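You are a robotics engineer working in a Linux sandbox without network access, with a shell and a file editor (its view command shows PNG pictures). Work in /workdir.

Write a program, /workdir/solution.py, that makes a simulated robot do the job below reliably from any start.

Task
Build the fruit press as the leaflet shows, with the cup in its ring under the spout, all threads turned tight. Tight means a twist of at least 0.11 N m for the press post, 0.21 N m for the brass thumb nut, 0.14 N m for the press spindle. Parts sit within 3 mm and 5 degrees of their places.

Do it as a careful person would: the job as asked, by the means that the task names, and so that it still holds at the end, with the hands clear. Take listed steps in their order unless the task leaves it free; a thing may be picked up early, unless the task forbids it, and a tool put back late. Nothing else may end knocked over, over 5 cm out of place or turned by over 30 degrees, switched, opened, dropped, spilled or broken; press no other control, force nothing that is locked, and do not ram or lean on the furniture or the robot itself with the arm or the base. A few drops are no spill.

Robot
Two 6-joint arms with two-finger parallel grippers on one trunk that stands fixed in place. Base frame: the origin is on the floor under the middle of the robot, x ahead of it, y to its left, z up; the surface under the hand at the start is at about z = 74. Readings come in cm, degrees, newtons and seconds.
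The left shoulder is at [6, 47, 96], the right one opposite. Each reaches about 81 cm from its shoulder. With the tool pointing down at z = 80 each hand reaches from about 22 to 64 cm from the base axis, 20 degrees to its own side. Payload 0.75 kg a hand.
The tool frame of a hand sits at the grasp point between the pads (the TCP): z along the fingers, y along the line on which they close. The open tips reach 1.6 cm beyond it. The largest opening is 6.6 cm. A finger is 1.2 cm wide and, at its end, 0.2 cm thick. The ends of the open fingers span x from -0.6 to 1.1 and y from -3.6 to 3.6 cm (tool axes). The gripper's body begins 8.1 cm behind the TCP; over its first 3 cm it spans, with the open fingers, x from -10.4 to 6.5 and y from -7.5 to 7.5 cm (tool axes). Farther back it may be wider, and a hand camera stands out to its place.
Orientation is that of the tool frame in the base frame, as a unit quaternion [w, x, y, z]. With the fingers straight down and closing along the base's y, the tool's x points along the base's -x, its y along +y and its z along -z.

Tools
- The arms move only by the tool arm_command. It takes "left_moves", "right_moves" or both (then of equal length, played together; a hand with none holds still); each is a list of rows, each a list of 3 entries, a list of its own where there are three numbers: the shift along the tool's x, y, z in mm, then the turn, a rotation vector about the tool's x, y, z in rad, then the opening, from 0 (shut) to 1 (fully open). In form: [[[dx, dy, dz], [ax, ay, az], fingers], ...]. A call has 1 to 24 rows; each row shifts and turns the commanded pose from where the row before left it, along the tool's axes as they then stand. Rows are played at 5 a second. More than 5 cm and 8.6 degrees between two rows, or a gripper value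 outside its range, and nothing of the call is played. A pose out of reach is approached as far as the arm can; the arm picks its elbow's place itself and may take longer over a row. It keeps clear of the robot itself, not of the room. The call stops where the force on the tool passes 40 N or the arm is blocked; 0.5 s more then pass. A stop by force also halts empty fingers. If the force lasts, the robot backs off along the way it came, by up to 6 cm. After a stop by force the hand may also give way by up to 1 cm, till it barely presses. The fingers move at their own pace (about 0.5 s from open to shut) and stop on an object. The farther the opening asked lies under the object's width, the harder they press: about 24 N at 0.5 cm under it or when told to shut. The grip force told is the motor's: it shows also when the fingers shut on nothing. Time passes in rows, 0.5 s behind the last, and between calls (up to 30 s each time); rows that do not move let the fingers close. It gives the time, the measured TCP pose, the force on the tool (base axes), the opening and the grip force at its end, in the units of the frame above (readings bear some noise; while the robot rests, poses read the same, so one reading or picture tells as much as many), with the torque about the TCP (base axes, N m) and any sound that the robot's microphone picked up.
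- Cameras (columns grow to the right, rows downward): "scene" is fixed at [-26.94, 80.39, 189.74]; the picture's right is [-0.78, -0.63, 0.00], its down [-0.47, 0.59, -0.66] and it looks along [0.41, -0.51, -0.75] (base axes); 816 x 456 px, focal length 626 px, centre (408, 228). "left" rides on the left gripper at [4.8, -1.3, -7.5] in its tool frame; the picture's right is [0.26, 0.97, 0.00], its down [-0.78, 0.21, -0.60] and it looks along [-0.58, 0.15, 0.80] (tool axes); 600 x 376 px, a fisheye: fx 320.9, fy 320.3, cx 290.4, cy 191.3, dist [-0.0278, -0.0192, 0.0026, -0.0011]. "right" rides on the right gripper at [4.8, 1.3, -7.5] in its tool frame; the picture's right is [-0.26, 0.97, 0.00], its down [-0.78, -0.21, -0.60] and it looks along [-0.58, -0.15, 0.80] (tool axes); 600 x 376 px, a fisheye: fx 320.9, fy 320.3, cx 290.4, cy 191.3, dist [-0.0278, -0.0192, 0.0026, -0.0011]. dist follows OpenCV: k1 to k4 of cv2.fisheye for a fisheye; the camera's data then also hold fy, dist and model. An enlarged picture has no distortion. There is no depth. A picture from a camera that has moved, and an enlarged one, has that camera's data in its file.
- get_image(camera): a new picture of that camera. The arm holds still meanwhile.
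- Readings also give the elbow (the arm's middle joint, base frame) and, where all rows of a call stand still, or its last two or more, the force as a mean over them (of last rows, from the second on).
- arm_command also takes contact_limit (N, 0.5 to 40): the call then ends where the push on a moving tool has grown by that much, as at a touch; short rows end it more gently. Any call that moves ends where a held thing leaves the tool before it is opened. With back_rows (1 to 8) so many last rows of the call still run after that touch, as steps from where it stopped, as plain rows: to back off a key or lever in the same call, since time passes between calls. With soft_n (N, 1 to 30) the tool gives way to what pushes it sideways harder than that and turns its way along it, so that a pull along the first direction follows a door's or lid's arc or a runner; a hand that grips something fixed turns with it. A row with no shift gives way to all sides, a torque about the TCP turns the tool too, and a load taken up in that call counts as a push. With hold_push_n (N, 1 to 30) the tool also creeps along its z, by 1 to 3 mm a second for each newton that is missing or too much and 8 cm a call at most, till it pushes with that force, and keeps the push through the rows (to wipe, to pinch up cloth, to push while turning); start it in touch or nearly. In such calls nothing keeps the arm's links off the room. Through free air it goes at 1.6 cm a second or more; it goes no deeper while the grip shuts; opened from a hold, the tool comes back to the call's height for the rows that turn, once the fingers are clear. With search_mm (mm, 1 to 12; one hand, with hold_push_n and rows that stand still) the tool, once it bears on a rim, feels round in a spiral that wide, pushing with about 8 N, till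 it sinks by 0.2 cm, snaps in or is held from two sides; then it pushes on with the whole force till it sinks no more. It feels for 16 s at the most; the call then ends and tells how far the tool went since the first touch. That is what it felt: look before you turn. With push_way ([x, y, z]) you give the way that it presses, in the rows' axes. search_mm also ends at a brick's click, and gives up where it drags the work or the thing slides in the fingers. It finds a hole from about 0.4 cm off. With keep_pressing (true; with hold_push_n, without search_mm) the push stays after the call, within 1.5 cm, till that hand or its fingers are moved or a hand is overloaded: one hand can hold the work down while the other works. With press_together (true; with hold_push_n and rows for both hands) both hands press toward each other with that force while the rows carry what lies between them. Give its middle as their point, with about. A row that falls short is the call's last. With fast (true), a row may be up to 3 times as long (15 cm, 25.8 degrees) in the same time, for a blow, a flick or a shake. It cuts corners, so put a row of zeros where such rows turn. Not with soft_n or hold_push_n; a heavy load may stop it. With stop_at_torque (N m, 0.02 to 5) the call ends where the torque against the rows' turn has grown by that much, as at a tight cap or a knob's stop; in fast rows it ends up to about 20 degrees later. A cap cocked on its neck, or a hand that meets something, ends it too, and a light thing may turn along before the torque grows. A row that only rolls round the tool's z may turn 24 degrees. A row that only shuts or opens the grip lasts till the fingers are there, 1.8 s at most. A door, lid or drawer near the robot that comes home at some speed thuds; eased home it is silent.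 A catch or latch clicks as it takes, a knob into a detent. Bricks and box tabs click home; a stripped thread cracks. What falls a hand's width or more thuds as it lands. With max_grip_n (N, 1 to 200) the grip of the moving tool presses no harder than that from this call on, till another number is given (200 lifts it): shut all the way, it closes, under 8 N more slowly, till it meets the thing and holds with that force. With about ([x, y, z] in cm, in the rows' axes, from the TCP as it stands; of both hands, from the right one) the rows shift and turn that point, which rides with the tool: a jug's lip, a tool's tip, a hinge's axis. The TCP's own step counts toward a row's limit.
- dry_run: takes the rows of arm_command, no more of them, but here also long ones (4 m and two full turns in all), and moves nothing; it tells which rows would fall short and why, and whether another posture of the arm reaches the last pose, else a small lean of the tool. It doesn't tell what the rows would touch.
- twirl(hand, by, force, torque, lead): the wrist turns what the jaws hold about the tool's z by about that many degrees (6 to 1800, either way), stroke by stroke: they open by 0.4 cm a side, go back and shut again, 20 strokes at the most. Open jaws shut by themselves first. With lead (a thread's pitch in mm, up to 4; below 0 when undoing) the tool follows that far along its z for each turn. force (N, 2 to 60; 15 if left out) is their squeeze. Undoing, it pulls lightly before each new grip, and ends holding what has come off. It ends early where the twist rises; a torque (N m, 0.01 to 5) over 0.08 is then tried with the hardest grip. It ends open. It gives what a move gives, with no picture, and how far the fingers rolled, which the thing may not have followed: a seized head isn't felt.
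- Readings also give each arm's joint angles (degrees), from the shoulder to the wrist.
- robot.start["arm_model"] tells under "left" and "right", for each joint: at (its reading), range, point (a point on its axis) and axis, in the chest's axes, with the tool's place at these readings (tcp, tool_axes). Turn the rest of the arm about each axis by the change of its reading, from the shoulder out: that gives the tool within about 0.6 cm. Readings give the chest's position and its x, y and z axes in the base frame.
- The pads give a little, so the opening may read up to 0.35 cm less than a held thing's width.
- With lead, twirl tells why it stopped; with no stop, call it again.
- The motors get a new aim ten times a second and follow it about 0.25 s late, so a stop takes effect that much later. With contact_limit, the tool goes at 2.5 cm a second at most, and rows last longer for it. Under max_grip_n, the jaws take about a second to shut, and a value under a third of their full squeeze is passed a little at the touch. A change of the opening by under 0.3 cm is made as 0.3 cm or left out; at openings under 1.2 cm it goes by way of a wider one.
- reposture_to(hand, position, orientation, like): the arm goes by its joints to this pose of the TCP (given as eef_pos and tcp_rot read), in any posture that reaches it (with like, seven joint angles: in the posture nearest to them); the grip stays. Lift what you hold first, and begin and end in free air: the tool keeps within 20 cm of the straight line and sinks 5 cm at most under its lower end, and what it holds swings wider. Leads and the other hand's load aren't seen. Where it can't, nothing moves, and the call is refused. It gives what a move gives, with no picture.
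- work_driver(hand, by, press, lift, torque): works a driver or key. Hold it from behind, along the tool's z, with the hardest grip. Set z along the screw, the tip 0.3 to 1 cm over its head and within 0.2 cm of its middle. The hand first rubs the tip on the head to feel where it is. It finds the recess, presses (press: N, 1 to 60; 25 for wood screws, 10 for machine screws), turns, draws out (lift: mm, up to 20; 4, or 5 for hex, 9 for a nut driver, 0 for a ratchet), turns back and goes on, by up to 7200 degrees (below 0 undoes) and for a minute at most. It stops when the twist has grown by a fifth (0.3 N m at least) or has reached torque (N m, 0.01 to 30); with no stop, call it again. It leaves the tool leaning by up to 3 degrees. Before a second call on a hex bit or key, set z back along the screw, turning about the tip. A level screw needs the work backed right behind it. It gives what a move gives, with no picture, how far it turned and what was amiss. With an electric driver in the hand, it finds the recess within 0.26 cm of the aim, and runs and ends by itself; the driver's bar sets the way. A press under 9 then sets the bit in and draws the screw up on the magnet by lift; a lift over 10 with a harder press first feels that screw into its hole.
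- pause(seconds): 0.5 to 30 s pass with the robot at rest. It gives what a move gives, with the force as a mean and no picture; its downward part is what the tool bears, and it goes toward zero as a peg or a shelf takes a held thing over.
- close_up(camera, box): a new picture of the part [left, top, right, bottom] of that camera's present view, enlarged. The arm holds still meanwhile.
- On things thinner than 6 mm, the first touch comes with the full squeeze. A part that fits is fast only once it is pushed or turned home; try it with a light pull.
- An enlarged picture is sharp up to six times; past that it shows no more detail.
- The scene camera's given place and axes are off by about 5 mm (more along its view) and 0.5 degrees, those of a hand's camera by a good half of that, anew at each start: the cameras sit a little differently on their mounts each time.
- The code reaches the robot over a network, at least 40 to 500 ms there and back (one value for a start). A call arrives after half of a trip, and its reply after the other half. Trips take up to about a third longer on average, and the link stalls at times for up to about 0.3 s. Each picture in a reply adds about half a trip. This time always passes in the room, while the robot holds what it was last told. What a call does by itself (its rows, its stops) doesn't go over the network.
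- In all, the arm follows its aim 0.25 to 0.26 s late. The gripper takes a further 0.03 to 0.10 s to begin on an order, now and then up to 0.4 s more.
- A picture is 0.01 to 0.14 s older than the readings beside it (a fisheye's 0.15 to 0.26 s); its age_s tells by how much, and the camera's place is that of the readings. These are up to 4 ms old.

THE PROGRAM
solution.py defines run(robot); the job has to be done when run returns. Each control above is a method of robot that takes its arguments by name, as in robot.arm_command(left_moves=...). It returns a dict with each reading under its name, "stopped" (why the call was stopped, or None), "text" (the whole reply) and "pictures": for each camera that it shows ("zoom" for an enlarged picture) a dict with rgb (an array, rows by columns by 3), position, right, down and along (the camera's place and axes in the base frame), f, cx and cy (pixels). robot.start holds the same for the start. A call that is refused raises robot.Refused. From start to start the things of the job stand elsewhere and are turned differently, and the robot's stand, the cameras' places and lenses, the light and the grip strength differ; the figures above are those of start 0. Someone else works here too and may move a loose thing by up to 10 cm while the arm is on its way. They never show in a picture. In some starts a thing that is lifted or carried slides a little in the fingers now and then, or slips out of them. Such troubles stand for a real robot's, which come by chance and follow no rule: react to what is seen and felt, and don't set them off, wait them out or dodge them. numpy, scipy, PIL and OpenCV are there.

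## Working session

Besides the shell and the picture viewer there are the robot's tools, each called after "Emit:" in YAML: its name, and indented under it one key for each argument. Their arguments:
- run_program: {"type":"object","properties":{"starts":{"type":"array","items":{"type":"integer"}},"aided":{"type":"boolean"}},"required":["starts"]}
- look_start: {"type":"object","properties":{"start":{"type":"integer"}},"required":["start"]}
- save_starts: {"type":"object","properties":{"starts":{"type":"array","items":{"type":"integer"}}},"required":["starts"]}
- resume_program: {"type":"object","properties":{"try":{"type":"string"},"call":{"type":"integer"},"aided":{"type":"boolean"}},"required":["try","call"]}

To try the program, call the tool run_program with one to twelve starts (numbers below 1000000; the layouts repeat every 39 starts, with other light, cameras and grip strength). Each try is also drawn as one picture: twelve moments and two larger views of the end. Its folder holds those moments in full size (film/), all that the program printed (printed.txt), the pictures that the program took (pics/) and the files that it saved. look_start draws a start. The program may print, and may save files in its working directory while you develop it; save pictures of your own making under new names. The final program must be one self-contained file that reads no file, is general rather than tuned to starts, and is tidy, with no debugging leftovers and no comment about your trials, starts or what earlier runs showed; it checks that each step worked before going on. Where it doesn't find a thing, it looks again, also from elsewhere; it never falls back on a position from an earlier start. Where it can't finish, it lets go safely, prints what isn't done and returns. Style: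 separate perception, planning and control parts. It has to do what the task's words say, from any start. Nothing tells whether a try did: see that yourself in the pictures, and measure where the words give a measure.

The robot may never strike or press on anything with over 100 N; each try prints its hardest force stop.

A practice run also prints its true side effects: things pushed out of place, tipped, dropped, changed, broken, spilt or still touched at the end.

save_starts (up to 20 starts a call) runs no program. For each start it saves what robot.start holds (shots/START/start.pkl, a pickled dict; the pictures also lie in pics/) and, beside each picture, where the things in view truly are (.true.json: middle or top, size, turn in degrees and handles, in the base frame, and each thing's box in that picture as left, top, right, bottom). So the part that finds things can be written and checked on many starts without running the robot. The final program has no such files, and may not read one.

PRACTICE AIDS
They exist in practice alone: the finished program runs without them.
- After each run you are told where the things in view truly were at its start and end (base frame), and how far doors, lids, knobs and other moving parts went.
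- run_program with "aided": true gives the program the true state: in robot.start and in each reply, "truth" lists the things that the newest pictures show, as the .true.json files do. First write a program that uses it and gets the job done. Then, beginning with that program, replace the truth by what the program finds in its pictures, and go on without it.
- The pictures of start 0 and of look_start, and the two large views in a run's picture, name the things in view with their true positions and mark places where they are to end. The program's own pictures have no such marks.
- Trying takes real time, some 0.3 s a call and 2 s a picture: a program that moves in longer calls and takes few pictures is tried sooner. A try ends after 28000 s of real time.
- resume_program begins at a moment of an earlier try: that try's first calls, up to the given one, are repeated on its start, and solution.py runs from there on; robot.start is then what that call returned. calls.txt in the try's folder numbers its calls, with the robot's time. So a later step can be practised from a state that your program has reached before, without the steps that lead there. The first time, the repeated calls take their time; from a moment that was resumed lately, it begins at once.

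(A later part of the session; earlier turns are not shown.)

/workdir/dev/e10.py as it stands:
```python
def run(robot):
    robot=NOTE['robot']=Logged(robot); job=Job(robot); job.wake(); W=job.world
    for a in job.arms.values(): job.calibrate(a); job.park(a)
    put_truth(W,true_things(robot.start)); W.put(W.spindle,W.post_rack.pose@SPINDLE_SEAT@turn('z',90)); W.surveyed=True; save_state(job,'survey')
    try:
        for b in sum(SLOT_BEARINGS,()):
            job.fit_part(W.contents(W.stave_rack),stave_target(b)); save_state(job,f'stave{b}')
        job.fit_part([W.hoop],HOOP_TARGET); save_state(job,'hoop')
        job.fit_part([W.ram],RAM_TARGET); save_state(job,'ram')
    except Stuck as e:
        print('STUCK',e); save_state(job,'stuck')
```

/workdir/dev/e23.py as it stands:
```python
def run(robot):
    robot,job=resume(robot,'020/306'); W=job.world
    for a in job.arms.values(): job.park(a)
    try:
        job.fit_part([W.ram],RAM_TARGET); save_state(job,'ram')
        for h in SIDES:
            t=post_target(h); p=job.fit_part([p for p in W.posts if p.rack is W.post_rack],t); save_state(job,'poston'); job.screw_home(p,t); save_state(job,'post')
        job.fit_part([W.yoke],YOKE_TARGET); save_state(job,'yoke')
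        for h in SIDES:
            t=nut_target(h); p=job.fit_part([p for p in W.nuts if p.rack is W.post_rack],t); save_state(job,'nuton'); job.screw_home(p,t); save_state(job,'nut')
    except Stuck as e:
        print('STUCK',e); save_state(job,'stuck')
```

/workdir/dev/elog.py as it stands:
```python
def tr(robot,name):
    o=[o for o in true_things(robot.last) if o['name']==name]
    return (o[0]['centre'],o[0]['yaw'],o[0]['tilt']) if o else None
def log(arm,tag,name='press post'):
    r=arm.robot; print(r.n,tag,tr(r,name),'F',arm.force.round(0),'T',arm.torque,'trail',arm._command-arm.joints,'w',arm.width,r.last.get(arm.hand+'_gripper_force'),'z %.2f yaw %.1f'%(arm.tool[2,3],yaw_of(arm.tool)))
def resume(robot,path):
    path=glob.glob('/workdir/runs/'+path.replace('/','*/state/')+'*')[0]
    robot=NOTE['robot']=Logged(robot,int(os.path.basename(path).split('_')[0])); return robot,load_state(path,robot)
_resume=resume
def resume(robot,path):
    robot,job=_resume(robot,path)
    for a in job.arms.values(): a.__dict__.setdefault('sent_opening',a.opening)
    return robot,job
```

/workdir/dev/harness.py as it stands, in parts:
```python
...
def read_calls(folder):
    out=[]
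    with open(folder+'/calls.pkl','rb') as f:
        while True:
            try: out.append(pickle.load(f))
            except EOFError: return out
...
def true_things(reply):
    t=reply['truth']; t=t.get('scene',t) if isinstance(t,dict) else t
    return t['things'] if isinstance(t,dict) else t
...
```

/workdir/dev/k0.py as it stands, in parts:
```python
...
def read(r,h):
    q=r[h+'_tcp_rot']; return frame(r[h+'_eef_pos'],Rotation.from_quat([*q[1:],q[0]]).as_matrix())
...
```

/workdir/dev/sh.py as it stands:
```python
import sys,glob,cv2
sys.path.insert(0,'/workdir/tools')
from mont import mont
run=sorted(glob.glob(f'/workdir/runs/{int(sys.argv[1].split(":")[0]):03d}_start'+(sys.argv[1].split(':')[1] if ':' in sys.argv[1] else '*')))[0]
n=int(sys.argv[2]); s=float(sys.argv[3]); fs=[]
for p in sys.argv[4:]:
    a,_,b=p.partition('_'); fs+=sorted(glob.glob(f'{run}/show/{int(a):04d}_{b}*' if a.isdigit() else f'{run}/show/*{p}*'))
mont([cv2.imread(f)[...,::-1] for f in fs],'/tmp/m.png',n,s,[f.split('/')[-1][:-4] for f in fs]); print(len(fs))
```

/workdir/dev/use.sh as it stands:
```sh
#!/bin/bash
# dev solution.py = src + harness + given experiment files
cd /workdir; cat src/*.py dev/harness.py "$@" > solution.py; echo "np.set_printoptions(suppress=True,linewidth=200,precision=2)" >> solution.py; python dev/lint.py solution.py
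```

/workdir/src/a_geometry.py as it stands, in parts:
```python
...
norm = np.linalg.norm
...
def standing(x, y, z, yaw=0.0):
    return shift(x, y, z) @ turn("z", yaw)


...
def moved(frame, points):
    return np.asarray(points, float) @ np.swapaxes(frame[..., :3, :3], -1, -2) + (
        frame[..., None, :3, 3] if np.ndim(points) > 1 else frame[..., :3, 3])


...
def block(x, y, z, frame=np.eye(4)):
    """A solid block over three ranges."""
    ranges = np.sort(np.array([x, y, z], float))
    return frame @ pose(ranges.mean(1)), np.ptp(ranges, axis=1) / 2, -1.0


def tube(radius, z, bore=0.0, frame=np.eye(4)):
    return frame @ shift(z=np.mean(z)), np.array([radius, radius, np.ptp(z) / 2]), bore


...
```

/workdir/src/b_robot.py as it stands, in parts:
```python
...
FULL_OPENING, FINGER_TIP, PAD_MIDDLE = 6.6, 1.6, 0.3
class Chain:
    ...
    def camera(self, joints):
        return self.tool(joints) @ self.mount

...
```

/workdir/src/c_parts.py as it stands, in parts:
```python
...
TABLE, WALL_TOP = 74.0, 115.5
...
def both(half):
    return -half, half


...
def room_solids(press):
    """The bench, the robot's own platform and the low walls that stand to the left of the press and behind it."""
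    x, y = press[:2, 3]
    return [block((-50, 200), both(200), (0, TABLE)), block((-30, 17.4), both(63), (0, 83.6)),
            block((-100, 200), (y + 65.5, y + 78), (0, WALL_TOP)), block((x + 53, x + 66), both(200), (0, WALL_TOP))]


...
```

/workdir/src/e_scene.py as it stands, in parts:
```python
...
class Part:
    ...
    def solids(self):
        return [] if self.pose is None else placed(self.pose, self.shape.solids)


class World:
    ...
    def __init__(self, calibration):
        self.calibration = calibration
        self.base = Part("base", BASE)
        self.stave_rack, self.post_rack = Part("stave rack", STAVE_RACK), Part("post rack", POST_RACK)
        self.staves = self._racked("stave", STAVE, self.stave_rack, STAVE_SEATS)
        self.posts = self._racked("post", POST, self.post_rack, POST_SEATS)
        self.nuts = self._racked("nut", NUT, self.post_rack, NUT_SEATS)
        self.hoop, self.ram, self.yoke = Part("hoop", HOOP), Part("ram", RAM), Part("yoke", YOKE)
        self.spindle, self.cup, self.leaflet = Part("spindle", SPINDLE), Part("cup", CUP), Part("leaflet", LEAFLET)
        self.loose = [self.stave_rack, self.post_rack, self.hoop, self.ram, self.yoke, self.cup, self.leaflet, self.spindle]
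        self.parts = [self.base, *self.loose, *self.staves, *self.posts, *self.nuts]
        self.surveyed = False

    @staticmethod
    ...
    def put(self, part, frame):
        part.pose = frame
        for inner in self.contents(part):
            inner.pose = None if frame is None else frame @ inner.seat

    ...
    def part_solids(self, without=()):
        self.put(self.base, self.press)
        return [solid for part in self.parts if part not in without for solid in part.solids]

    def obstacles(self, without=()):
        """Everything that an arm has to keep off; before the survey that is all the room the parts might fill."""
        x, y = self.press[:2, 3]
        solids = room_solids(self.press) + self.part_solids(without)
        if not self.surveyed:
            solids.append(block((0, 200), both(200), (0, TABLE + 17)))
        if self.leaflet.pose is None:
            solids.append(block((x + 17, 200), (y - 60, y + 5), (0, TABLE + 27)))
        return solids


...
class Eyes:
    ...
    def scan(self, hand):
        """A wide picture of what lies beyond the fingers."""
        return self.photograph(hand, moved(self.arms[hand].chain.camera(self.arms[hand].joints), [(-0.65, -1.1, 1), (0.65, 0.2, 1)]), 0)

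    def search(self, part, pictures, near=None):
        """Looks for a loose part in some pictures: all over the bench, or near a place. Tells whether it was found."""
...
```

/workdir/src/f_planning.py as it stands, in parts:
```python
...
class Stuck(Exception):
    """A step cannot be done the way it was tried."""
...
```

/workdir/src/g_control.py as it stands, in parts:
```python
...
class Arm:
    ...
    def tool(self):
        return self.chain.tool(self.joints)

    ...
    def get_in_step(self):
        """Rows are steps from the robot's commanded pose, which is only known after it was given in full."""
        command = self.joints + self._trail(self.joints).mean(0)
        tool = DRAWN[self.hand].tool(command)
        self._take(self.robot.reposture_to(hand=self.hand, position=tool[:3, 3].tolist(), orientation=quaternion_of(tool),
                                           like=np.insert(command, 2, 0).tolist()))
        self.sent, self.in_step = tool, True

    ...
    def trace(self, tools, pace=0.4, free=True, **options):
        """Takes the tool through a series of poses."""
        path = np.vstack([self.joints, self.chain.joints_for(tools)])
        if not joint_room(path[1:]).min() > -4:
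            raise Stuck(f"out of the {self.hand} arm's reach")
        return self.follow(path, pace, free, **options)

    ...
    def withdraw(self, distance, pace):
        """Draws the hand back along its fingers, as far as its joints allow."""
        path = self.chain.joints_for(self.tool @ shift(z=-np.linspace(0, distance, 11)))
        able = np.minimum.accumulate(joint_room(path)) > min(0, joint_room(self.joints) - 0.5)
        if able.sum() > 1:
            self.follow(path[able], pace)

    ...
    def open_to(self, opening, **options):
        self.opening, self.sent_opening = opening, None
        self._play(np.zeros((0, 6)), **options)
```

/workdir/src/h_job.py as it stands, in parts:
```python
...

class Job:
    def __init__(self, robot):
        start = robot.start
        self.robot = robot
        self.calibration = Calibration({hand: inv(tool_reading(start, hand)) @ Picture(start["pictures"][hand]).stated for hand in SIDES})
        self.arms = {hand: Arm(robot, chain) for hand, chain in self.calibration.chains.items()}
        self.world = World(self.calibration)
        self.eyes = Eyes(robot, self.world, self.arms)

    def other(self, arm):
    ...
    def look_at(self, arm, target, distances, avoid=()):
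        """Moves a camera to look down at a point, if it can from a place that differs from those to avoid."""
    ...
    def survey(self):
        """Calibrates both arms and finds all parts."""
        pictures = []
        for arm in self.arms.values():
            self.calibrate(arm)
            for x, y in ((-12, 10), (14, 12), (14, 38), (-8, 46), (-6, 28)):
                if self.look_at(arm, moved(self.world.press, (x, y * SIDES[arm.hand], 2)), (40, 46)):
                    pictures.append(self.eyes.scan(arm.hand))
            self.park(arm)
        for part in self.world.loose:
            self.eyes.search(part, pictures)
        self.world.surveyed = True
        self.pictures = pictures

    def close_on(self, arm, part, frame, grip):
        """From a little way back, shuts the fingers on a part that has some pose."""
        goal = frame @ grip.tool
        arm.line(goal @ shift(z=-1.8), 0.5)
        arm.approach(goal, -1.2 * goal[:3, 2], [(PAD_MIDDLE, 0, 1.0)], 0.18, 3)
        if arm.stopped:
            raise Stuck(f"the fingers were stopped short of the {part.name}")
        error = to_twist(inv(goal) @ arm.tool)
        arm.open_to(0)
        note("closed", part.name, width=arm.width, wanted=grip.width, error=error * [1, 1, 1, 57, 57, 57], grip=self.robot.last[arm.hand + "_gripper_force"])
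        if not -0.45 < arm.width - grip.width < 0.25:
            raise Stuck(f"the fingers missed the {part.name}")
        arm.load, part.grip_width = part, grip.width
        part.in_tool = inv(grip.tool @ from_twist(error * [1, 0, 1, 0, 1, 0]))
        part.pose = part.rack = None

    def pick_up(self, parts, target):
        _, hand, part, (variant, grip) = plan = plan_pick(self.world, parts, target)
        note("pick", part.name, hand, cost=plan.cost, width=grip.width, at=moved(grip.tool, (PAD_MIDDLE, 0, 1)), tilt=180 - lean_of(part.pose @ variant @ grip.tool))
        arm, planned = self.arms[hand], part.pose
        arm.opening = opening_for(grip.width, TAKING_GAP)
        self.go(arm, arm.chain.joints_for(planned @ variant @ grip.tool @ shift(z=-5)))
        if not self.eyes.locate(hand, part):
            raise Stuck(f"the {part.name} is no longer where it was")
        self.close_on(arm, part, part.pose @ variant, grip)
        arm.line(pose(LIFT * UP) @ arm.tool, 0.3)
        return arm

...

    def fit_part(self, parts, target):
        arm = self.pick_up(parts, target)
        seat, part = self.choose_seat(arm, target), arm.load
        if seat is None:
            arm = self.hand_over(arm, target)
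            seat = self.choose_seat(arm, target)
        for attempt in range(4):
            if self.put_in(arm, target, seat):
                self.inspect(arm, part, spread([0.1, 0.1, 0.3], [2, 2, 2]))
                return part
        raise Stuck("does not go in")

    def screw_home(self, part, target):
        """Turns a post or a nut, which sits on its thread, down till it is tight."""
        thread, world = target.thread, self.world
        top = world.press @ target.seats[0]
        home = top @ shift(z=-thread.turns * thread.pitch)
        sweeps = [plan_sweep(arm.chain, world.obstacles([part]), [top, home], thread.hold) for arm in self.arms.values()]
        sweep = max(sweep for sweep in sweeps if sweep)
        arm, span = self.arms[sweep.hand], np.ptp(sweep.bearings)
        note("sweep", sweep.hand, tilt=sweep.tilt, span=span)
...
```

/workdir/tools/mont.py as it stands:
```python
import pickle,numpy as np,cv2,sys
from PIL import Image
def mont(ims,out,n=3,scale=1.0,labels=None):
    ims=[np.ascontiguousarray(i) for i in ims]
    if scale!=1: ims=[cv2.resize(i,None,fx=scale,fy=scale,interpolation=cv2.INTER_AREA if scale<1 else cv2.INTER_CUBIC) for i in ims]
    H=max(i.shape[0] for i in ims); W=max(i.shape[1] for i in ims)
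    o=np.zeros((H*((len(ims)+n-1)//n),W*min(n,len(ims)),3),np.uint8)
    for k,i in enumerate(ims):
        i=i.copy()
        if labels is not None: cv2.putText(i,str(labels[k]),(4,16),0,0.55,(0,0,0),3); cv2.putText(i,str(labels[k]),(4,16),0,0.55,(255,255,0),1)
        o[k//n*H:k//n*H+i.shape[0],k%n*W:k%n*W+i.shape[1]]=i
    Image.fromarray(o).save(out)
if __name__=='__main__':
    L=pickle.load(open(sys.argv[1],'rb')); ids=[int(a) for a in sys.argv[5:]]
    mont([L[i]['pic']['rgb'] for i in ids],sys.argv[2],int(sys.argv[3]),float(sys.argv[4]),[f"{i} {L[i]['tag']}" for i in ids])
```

```bash
cd /workdir; export OMP_NUM_THREADS=1; cat > dev/t32.py <<'E'
exec(open('/workdir/dev/lib.py').read())
folder,name,a,b=sys.argv[1],sys.argv[2],int(sys.argv[3]),int(sys.argv[4])
for i,(n,kw,e) in list(enumerate(read_calls(folder)))[a:b]:
    o=[(o['centre'],o['yaw'],o['tilt']) for o in true_things(e) if name in o['name']]
    print(i+1,n,e.get('t'),o[:2],e.get('left_eef_pos'),e.get('left_gripper_width'),e.get('right_eef_pos'),e.get('right_gripper_width'))
E
python dev/t32.py runs/028_start23 ram 0 9; python dev/t32.py runs/020_start26 hoop 246 253; python dev/sh.py 20:26 2 0.8 locate_hoop
```

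```text
1 arm_command 534.4 [([37.7, 30.0, 79.6], -80.0, 0)] [38.04, 29.54, 111.29] 1.59 [43.13, 0.45, 92.83] 2.15
2 arm_command 538.0 [([37.7, 30.0, 79.6], -80.0, 0)] [29.72, 41.1, 117.92] 1.59 [43.11, 0.49, 92.79] 2.15
3 arm_command 542.6 [([37.7, 30.0, 79.6], -80.0, 0)] [29.68, 41.14, 117.9] 1.59 [29.8, -41.04, 118.16] 2.15
4 arm_command 546.6 [([33.5, 32.0, 79.6], -84.0, 0)] [37.61, 30.93, 89.86] 3.98 [29.75, -41.05, 118.11] 2.15
5 close_up None [([32.2, 32.6, 79.6], -85.0, 0)] None None None None
6 arm_command 548.5 [([31.1, 33.1, 79.6], -86.0, 0)] [37.17, 30.33, 86.66] 3.98 [29.71, -41.04, 118.06] 2.15
7 arm_command 549.9 [([31.1, 33.1, 79.6], -86.0, 0)] [37.17, 29.92, 84.75] 3.98 [29.69, -41.05, 118.06] 2.15
8 arm_command 550.9 [([31.1, 33.1, 79.6], -86.0, 0)] [37.13, 29.77, 84.76] 0.0 [29.68, -41.05, 118.05] 2.15
247 arm_command 474.5 [([62.0, -22.7, 74.8], -176.0, 0)] [51.38, 16.45, 90.99] 1.58 [46.07, -1.38, 102.48] 6.61
248 arm_command 476.2 [([62.0, -22.7, 74.8], -176.0, 0)] [51.2, 16.58, 93.85] 1.58 [46.07, -1.38, 102.52] 6.61
249 close_up None [([62.0, -22.7, 74.8], -176.0, 0)] None None None None
250 arm_command 482.8 [([62.0, -22.7, 74.8], -176.0, 0)] [51.24, 16.54, 94.16] 1.58 [50.88, -10.95, 96.63] 2.59
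251 arm_command 487.6 [([62.5, -16.8, 74.8], -175.0, 0)] [51.26, 16.52, 94.33] 1.58 [55.69, -21.72, 81.28] 2.59
252 close_up None [([62.5, -16.2, 74.8], -175.0, 0)] None None None None
1
```

```bash
cd /workdir; python - <<'E'
import sys,glob,cv2
sys.path.insert(0,'tools')
from mont import mont
fs=glob.glob('runs/028_start23/show/*ram*')+glob.glob('runs/020_start26/show/*locate_hoop*')+glob.glob('runs/020_start23/show/*locate_hoop*')
mont([cv2.imread(f)[...,::-1] for f in fs],'/tmp/m.png',3,0.8,[f.split('/')[-1][:-4] for f in fs])
E
```

```text
(no output)
```

View /tmp/m.png

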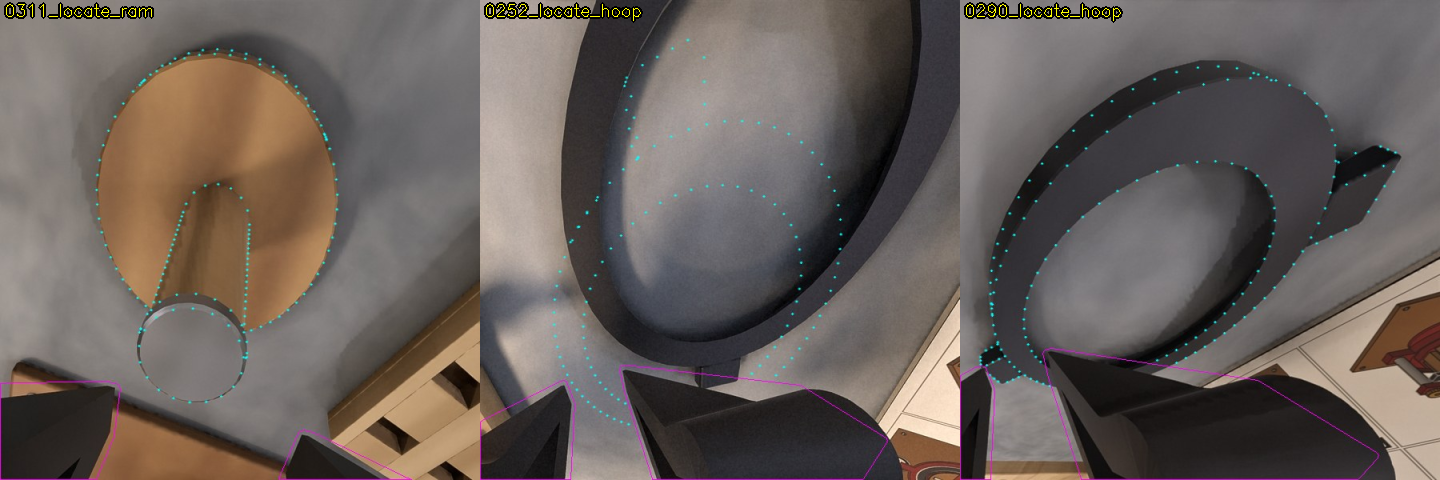

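```bash
cd /workdir; export OMP_NUM_THREADS=1; cat > /tmp/a.py <<'E'
exec(open('/workdir/dev/lib.py').read())
for f,i in (('028_start23',4),('020_start26',251)):
    n,kw,e=read_calls('runs/'+f)[i]; print(e['text'],{k:v for k,v in e['pictures']['zoom'].items() if k!='rgb'}, [k for k in e])
E
python /tmp/a.py; cat runs/028_start23/calls.txt | tail -12 | cut -c1-200; ls runs/028_start23/pics; cat runs/028_start23/pics/*zoom*.json | head -c 1500
```

```text
1.68 times; it has an f, cx and cy of its own {'position': array([35.44, 37.  , 96.06]), 'right': array([0.95, 0.32, 0.01]), 'down': array([ 0.2 , -0.63,  0.75]), 'along': array([ 0.25, -0.71, -0.66]), 'f': 538.2, 'cx': 274.9, 'cy': 635.9, 'age_s': 0.253} ['stopped', 'text', '1.68 times; it has an f, cx and cy of its own', 'truth', 'pictures']
0.89 times; it has an f, cx and cy of its own {'position': array([ 56.35, -16.3 ,  88.31]), 'right': array([ 0.98, -0.18,  0.04]), 'down': array([-0.16, -0.74,  0.65]), 'along': array([-0.08, -0.64, -0.76]), 'f': 286.6, 'cx': 146.3, 'cy': 530.5, 'age_s': 0.222} ['stopped', 'text', '0.89 times; it has an f, cx and cy of its own', 'truth', 'pictures']
303 527.4 s arm_command
304 528.2 s arm_command
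305 529.2 s arm_command
306 530.8 s arm_command
307 534.4 s arm_command
308 538.0 s arm_command
309 542.6 s arm_command
310 546.6 s arm_command
311 546.7 s close_up
312 548.5 s arm_command
313 549.9 s arm_command
314 550.9 s arm_command
355_zoom.json
355_zoom.png
{"position": [35.44, 37.0, 96.06], "right": [0.9487, 0.3157, 0.0146], "down": [0.1987, -0.6319, 0.7491], "along": [0.2458, -0.7079, -0.6622], "f": 538.2, "cx": 274.9, "cy": 635.9, "age_s": 0.253}
```

```bash
cd /workdir
python - <<'E'
p='src/h_job.py'; s=open(p).read()
s=s.replace('''            raise Stuck(f"the fingers missed the {part.name}")''','''            raise Lost(part, "the fingers missed it")''')
s=s.replace('''            raise Stuck(f"the fingers were stopped short of the {part.name}")''','''            raise Lost(part, "the fingers were stopped short of it")''')
s=s.replace('''            raise Stuck(f"the {part.name} is no longer where it was")''','''            raise Lost(part, "it is no longer where it was")''')
s=s.replace('''class Job:
''','''class Lost(Stuck):
    """A part is not where it was thought to be."""

    def __init__(self, part, sign):
        super().__init__(f"the {part.name} has to be found again: {sign}")
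        self.part = part


class Job:
''')
old=s[s.index('    def fit_part('):s.index('    def screw_home')]
new='''    def find(self, part):
        """Looks for a part from several places: first about where it was last known, then all over the bench."""
        world, pictures, eyes = self.world, [], []
        part = part.rack or part
        near = moved(part.pose, part.shape.middle)
        arm = min(self.arms.values(), key=lambda arm: norm(arm.tool[:3, 3] - near))
        world.unknown = [tube(17, (0, 14), frame=standing(*near[:2], TABLE))]
        world.put(part, None)
        for attempt in range(3):
            if self.look_at(arm, np.r_[near[:2], TABLE + 2], (36, 42), eyes):
                pictures.append(self.eyes.scan(arm.hand))
                eyes.append(pictures[-1].camera[:3, 3])
            if attempt and self.eyes.search(part, pictures, near):
                world.unknown = []
                return
        raise Stuck(f"the {part.name} is not found")

    def recover(self, trouble):
        """Gets the arms free and the picture of the bench right again."""
        print(f"Trying again, since {trouble}.")
        for arm in self.arms.values():
            if not arm.in_step:
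                arm.get_in_step()
            if not arm.load and not arm.opening:
                arm.open_to(min(FULL_OPENING, arm.width + 1))
                arm.withdraw(6, 0.4)
        if isinstance(trouble, Lost):
            self.find(trouble.part)

    def fit_part(self, parts, target):
        for attempt in range(4):
            try:
                return self._fit_part(parts, target)
            except Lost as trouble:
                self.recover(trouble)

    def _fit_part(self, parts, target):
'''+old.split('\n',1)[1]
s=s.replace(old,new); open(p,'w').write(s)
p='src/e_scene.py'; s=open(p).read()
s=s.replace('''        self.surveyed = False
''','''        self.unknown = [block((0, 200), both(200), (0, TABLE + 17))]
''')
s=s.replace('''        solids = room_solids(self.press) + self.part_solids(without)
        if not self.surveyed:
            solids.append(block((0, 200), both(200), (0, TABLE + 17)))
''','''        solids = room_solids(self.press) + self.part_solids(without) + self.unknown
''')
s=s.replace('''"""Everything that an arm has to keep off; before the survey that is all the room the parts might fill."""''','''"""Everything that an arm has to keep off, with all the room that parts not yet found might fill."""''')
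open(p,'w').write(s)
p='src/h_job.py'; s=open(p).read()
s=s.replace("self.world.surveyed = True","self.world.unknown = []"); open(p,'w').write(s)
E
sed -i 's/W.surveyed=True/W.unknown=[]/' dev/e10.py
sed -i "s/    return robot,job$/    job.world.__dict__.setdefault('unknown',[]); return robot,job/" dev/elog.py; dev/use.sh dev/elog.py dev/e23.py
```

```text
(no output)
```

Emit:
resume_program:
  try: "020_start23"
  call: 306
  aided: true

```text
start 23: the program ran to its end; ended at 1126 s after 269 calls; force stops 0; side effects: fp nut is still touched; picture: runs/029_start23/film.png
truly, at the start (base frame, cm): oak stave middle [53.6, 41.9, 79.7], turned -99.0 degrees; oak stave middle [53.0, 37.8, 79.7], turned -99.0 degrees; oak stave middle [52.3, 33.6, 79.7], turned -99.0 degrees; oak stave middle [51.6, 29.5, 79.7], turned -99.0 degrees; oak stave middle [50.9, 25.3, 79.7], turned -99.0 degrees; oak stave middle [59.2, 41.0, 79.7], turned -99.0 degrees; oak stave middle [58.5, 36.9, 79.7], turned -99.0 degrees; oak stave middle [57.8, 32.7, 79.7], turned -99.0 degrees; oak stave middle [57.1, 28.6, 79.7], turned -99.0 degrees; oak stave middle [56.5, 24.4, 79.7], turned -99.0 degrees; basket hoop middle [56.4, -28.4, 74.8], turned -36.0 degrees; pressing ram middle [37.7, 30.0, 79.6], turned -80.0 degrees; press yoke middle [30.6, -24.9, 75.0], turned -89.0 degrees; enamel juice cup middle [36.4, 42.1, 75.7], turned -166.0 degrees; press post middle [38.3, -14.4, 83.7], turned -88.0 degrees; brass thumb nut middle [38.5, -19.3, 77.5], turned -88.0 degrees
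truly, at the end (base frame, cm): oak stave middle [46.0, -0.9, 84.6], turned -90.0 degrees; oak stave middle [40.4, 3.1, 84.6], turned -162.0 degrees; oak stave middle [46.0, 10.9, 84.6], turned 90.0 degrees; oak stave middle [49.5, 0.2, 84.6], turned 126.0 degrees; oak stave middle [51.6, 3.2, 84.6], turned 162.0 degrees; oak stave middle [49.5, 9.7, 84.6], turned -126.0 degrees; oak stave middle [42.5, 9.7, 84.6], turned 126.0 degrees; oak stave middle [42.5, 0.2, 84.6], turned -125.0 degrees; oak stave middle [40.4, 6.8, 84.6], turned 162.0 degrees; oak stave middle [51.6, 6.8, 84.6], turned -162.0 degrees; basket hoop middle [46.0, 5.2, 88.9], turned 0.0 degrees; pressing ram middle [46.1, 5.1, 85.3], turned 23.0 degrees; press yoke middle [46.1, 4.9, 93.2], turned -90.0 degrees; enamel juice cup middle [36.4, 42.1, 75.7], turned -166.0 degrees; press post middle [46.0, 15.8, 87.9], turned -176.0 degrees; brass thumb nut middle [46.0, 15.8, 95.8], turned 4.0 degrees
Trying again, since the ram has to be found again: the fingers missed it.
STUCK does not go in
```

```bash
cd /workdir; grep -vE "anchor|side view|measure.*left" runs/029_start23/notes.txt | cut -c1-150
```

```text
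[309] pick ram left cost=0.08 width=2.90 at=[ 0.05  0.   10.11] tilt=15.00
[311] locate ram support=0.59 seen=150 err=[-0.18 -0.7  -0.28  0.1  -0.25  0.  ]
[313] approach 0 off=0.14 miss=[0.13 0.08 0.1 ] force=[ 0.1 -0.2  2.1]
[314] closed ram width=0.00 wanted=2.90 error=[ 0.03  0.14 -0.11 -0.17  0.    0.17] grip=26.20
[320] search ram support=0.65 at=[30.82 33.1  73.98] yaw=-0.00 lean=0.13
[320] pick ram left cost=0.08 width=2.90 at=[ 0.05  0.   10.11] tilt=14.87
[322] locate ram support=0.67 seen=153 err=[-0.07 -0.08 -0.17 -0.03  0.08 -0.  ]
[324] approach 0 off=0.08 miss=[ 0.06 -0.06  0.03] force=[ 0.4 -1.   1.8]
[325] closed ram width=2.70 wanted=2.90 error=[ 0.04  0.07 -0.04 -0.15  0.06  0.2 ] grip=32.70
[326] seat ram cost=0.04 seat=0
[331] measure ram right support=0.57 seen=284 err=[-0.13 -0.1   0.39  0.32  0.54  0.  ]
[333] approach 0 off=0.18 miss=[0.14 0.1  0.03] force=[-0.4 -0.7  1.9]
[334] approach 1 off=0.19 miss=[-0.18  0.02 -0.28] force=[ 0.3 -1.2 -0.1]
[335] approach 2 off=0.16 miss=[-0.1   0.11 -0.29] force=[ 0.8 -0.9 -0.1]
[336] approach 3 off=0.20 miss=[ 0.13 -0.11 -0.14] force=[ 0.1 -0.5  1. ]
[337] approach 4 off=0.23 miss=[-0.12  0.15 -0.71] force=[ 1.5 -1.  -0.7]
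[338] approach 5 off=0.10 miss=[-0.06  0.   -0.58] force=[ 1.9 -1.4 -0.1]
[339] pushed goal=1.06 at=[-0.02 -0.14  1.21 -0.24  0.03  0.32] force=[ 3.3 -3.2 -0.2]
[340] pushed goal=-0.25 at=[ 0.25 -0.3   0.13 -0.66 -0.29  0.34] force=[ 0.  -1.  10.7]
[347] measure ram right support=0.57 seen=170 err=[ 0.09  0.16 -0.18  0.26  0.3  -0.  ]
[347] placed ram off=[ 0.09  0.16 -0.18  0.26  0.3  -0.  ] at=[0.09 0.16 5.5 ] yaw=0.00
[347] pick post 2 left cost=0.58 width=1.80 at=[ 0.   0.  10.3] tilt=40.00
[351] locate post rack support=0.76 seen=183 err=[ 0.23 -0.29  0.04  0.04 -0.05  0.09]
[351] locate post 2 support=0.89 seen=79 err=[-0.02 -0.01  0.   -0.03  0.08  0.  ]
[353] approach 0 off=0.06 miss=[ 0.07 -0.03  0.  ] force=[-3.3  6.9 -0.8]
[354] closed post 2 width=1.72 wanted=1.80 error=[ 0.05 -0.03  0.05  0.14  0.17 -0.01] grip=32.70
[355] seat left post cost=0.28 seat=0
[362] measure post 2 right support=0.46 seen=123 err=[-0.63 -0.21 -0.2  -1.85  4.07  0.  ]
[363] approach 0 off=0.18 miss=[ 0.03 -0.18 -0.13] force=[-0.6  0.  -0.6]
[364] approach 1 off=0.20 miss=[ 0.19 -0.05 -0.21] force=[-1.4  1.1  0.8]
[365] approach 2 off=0.25 miss=[ 0.15  0.2  -0.01] force=[ 0.9  0.1 -0.9]
[366] approach 3 off=0.11 miss=[-0.09 -0.07  0.03] force=[ 0.6  0.3 -0.8]
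[367] approach 4 off=0.10 miss=[0.09 0.02 0.04] force=[ 0.6 -0.4 -0.2]
[368] pushed goal=-0.13 at=[-0.02 -0.42  0.41 -0.81  0.37  0.28] force=[ 3.9 -1.4 10.2]
[373] measure post 2 right support=0.74 seen=138 err=[ 0.11 -0.04  0.08 -0.68  0.17 -0.03]
[374] approach 0 off=0.19 miss=[ 0.16 -0.11 -0.  ] force=[ 0.7 -0.2  0.1]
[375] approach 1 off=0.05 miss=[-0.05  0.    0.02] force=[ 0.9 -0.8 -0.9]
[376] pushed goal=-0.13 at=[ 0.17  0.16 -0.08  0.22 -0.3   0.25] force=[1.2 0.5 2.7]
[377] pushed goal=-0.25 at=[ 0.14  0.12 -0.08 -0.02 -0.12  0.38] force=[1.3 0.4 1.4]
[378] pushed goal=-0.70 at=[ 0.12  0.08 -0.09 -0.22  0.09  0.52] force=[-1.1  3.1  6.2]
[384] measure post 2 right support=0.82 seen=158 err=[ 0.    0.   -0.01  0.03 -0.03 -0.  ]
[384] placed post 2 off=[ 0.    0.   -0.01  0.03 -0.03 -0.  ] at=[ 0.   10.8   7.47] yaw=-0.00
[384] sweep left tilt=0 span=325.00
[391] stroke turned=0.00 width=1.72 twist=0.04 off=[ 0.17 -0.04 -0.1 ] true=([46.0, 15.8, 88.3], -141.0, 0)
[397] stroke turned=325.00 width=1.72 twist=0.02 off=[-0.02 -0.06 -0.21] true=([46.0, 15.8, 88.2], -102.0, 0)
[403] stroke turned=650.00 width=1.72 twist=0.02 off=[-0.03 -0.05 -0.05] true=([46.0, 15.8, 88.1], -67.0, 0)
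[409] stroke turned=975.00 width=1.72 twist=-0.00 off=[-0.02 -0.03 -0.13] true=([46.0, 15.8, 88.0], -31.0, 0)
[415] stroke turned=1300.00 width=1.72 twist=0.16 off=[ 0.06 -0.03 -0.08] true=([46.0, 15.8, 87.9], -176.0, 0)
[419] proof twist=0.20 trail=-1.91
[420] proof twist=0.16 trail=-1.55
[421] proof twist=0.08 trail=-1.16
[422] proof twist=0.14 trail=-1.69
[423] proof twist=0.23 trail=-1.89
[424] proof twist=0.20 trail=-1.88
[425] proof twist=0.12 trail=-1.42
[426] proof twist=0.13 trail=-1.47
[427] proof twist=0.20 trail=-2.15
[428] proof twist=0.21 trail=-2.02
[435] measure post 2 right support=0.81 seen=155 err=[-0.    0.01 -0.01  0.02  0.02  0.  ]
[435] placed post 2 off=[-0.    0.01 -0.01  0.02  0.02  0.  ] at=[-0.   10.81  6.97] yaw=0.00
[435] pick post 1 right cost=0.04 width=1.80 at=[ 0.   0.  10.3] tilt=9.93
[438] locate post rack support=0.78 seen=139 err=[-0.16 -0.05 -0.09 -0.14  0.13  0.17]
[438] locate post 1 support=0.78 seen=80 err=[ 0.01  0.    0.01  0.02 -0.03  0.  ]
[440] approach 0 off=0.06 miss=[ 0.01 -0.06  0.02] force=[ 1.  -0.1  1.6]
[441] closed post 1 width=1.72 wanted=1.80 error=[-0.05 -0.02 -0.03 -0.06  0.05  0.4 ] grip=33.10
[442] seat right post cost=0.02 seat=0
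[449] measure post 1 right support=0.79 seen=135 err=[ 0.41 -0.07 -0.08 -0.31 -2.35 -0.  ]
[450] approach 0 off=0.03 miss=[-0.02  0.02  0.24] force=[ 3.5  4.4 -1.6]
[451] pushed goal=-0.13 at=[ 0.03 -0.02 -0.05  0.1  -0.07 -0.47] force=[-1.6 -2.8  2.8]
[452] pushed goal=-0.25 at=[ 0.15 -0.04 -0.05 -0.08 -0.55 -0.05] force=[ 1.8  1.2 12. ]
[453] pushed goal=-0.70 at=[ 0.17 -0.02 -0.06  0.05 -0.57  0.1 ] force=[-0.2  0.1 12.6]
[459] measure post 1 right support=0.85 seen=158 err=[ 0.01 -0.    0.01  0.   -0.04 -0.  ]
[459] placed post 1 off=[ 0.01 -0.    0.01  0.   -0.04 -0.  ] at=[  0.01 -10.8    7.49] yaw=-0.00
[459] sweep right tilt=15 span=170.00
[463] stroke turned=0.00 width=1.72 twist=0.01 off=[0.12 0.01 0.28] true=([46.0, 15.8, 87.9], -176.0, 0)
[467] stroke turned=170.00 width=1.72 twist=0.07 off=[-0.1  -0.01 -0.36] true=([46.0, 15.8, 87.9], -176.0, 0)
[471] stroke turned=340.00 width=1.72 twist=0.02 off=[-0.03 -0.03 -0.08] true=([46.0, 15.8, 87.9], -176.0, 0)
[475] stroke turned=510.00 width=1.72 twist=0.01 off=[-0.08 -0.01 -0.1 ] true=([46.0, 15.8, 87.9], -176.0, 0)
[479] stroke turned=680.00 width=1.72 twist=0.08 off=[ 0.05 -0.01 -0.09] true=([46.0, 15.8, 87.9], -176.0, 0)
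[483] stroke turned=850.00 width=1.72 twist=0.01 off=[ 0.    0.01 -0.1 ] true=([46.0, 15.8, 87.9], -176.0, 0)
[487] stroke turned=1020.00 width=1.72 twist=0.05 off=[ 0.03  0.   -0.07] true=([46.0, 15.8, 87.9], -176.0, 0)
[491] stroke turned=1190.00 width=1.72 twist=-0.02 off=[ 0.05 -0.02 -0.04] true=([46.0, 15.8, 87.9], -176.0, 0)
[495] stroke turned=1360.00 width=1.72 twist=0.22 off=[-0.04 -0.02 -0.03] true=([46.0, 15.8, 87.9], -176.0, 0)
[498] proof twist=0.20 trail=1.16
[499] proof twist=0.17 trail=1.15
[500] proof twist=0.16 trail=1.00
[501] proof twist=0.09 trail=0.78
[502] proof twist=0.13 trail=0.73
[503] proof twist=0.22 trail=1.10
[504] proof twist=0.17 trail=1.16
[505] proof twist=0.11 trail=1.17
[506] proof twist=0.06 trail=0.39
[507] proof twist=0.15 trail=0.88
[512] measure post 1 right support=0.91 seen=160 err=[-0.    0.    0.01  0.03  0.02 -0.  ]
[512] placed post 1 off=[-0.    0.    0.01  0.03  0.02 -0.  ] at=[ -0.   -10.8    6.99] yaw=0.00
[512] pick yoke right cost=1.79 width=3.00 at=[-0.06  0.    0.98] tilt=40.00
[515] locate yoke support=0.84 seen=128 err=[ 0.03 -0.38 -0.09 -0.    0.15  0.11]
[517] approach 0 off=0.17 miss=[ 0.16  0.06 -0.01] force=[-2.2 -1.5  1.9]
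[518] closed yoke width=2.98 wanted=3.00 error=[-0.04 -0.16  0.05  0.11  0.02  0.26] grip=33.10
[519] seat yoke cost=0.28 seat=0
[524] measure yoke right support=0.78 seen=239 err=[-0.14  0.02 -0.3   0.08 -0.48 -0.06]
[525] approach 0 off=0.50 miss=[ 0.23 -0.37 -0.01] force=[5.8 4.6 0.4]
[526] approach 1 off=0.13 miss=[ 0.02 -0.12 -0.21] force=[ 5.   5.  -2.5]
[527] approach 2 off=0.10 miss=[-0.06 -0.03 -0.38] force=[ 5.9  5.7 -2.3]
[528] pushed goal=1.85 at=[-0.07  0.11  1.46  0.09  0.39  0.12] force=[ 3.9  5.4 -3.2]
[529] pushed goal=-0.25 at=[ 0.13 -0.04  0.02  0.09 -0.67  0.04] force=[ 0.  -1.2 10.4]
[535] measure yoke right support=0.78 seen=259 err=[ 0.05 -0.    0.01  0.36 -0.19 -0.08]
[535] placed yoke off=[ 0.05 -0.    0.01  0.36 -0.19 -0.08] at=[ 0.    0.05 18.19] yaw=89.92
[535] pick nut 2 right cost=1.58 width=3.00 at=[-0.08  0.    1.11] tilt=54.87
[538] locate post rack support=0.83 seen=105 err=[ 0.14  0.03  0.05  0.15 -0.19 -0.21]
[538] locate nut 2 support=0.90 seen=50 err=[ 0.04  0.05 -0.01  0.31  0.09  0.  ]
[540] approach 0 off=0.04 miss=[-0.01 -0.   -0.05] force=[-0.4  0.9  1.3]
[541] closed nut 2 width=2.85 wanted=3.00 error=[ 0.05  0.    0.03  0.41 -0.2   0.07] grip=33.00
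[542] seat left nut cost=0.52 seat=0
[547] measure nut 2 right support=0.85 seen=72 err=[-0.16 -0.14 -0.1   0.23  0.16  0.01]
[548] approach 0 off=0.22 miss=[ 0.11 -0.17 -0.05] force=[-0.2  0.3  2.3]
[549] approach 1 off=0.08 miss=[-0.08 -0.01 -0.3 ] force=[0.1 0.8 1.5]
[550] pushed goal=-0.20 at=[-0.02  0.04  0.26  0.21 -0.18  0.05] force=[-5.9 -7.9 10. ]
[554] measure nut 2 right support=0.55 seen=73 err=[ 0.19  0.2  -0.01  1.05 -0.74  0.01]
[555] approach 0 off=0.25 miss=[ 0.09 -0.23 -0.03] force=[ 4.5  8.5 -0.1]
[556] approach 1 off=0.13 miss=[-0.12 -0.06 -0.04] force=[4.3 8.8 0.7]
[557] approach 2 off=0.13 miss=[-0.11  0.06  0.28] force=[ 3.3  7.2 -0.9]
[558] approach 3 off=0.09 miss=[ 0.08 -0.01  0.38] force=[ 3.5  6.5 -0.5]
[559] pushed goal=-0.20 at=[ 0.1   0.16  0.3   0.43 -0.64  0.26] force=[-1.8 -1.3  3.7]
[563] measure nut 2 right support=0.72 seen=72 err=[-0.13 -0.17 -0.    0.52 -0.25  0.  ]
[564] approach 0 off=0.06 miss=[-0.02 -0.05  0.75] force=[3.7 5.5 0.1]
[565] pushed goal=-0.20 at=[-0.06 -0.04  0.31  0.17 -0.3   0.06] force=[-7.4 -8.4 10.6]
[569] measure nut 2 right support=0.63 seen=71 err=[ 0.03  0.2  -0.01  0.46 -0.32 -0.02]
[570] approach 0 off=0.16 miss=[-0.07 -0.13 -0.06] force=[4.9 9.6 0.6]
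[571] approach 1 off=0.26 miss=[ 0.21 -0.13  0.25] force=[ 4.5  7.4 -0.1]
[572] approach 2 off=0.16 miss=[-0.15 -0.    0.05] force=[5.1 6.9 0.2]
[573] approach 3 off=0.07 miss=[ 0.02 -0.07 -0.01] force=[ 2.1  6.8 -1.1]
[574] pushed goal=-0.20 at=[-0.09  0.09  0.33  0.45 -0.01 -0.03] force=[ -7.7 -11.5   7.4]
```

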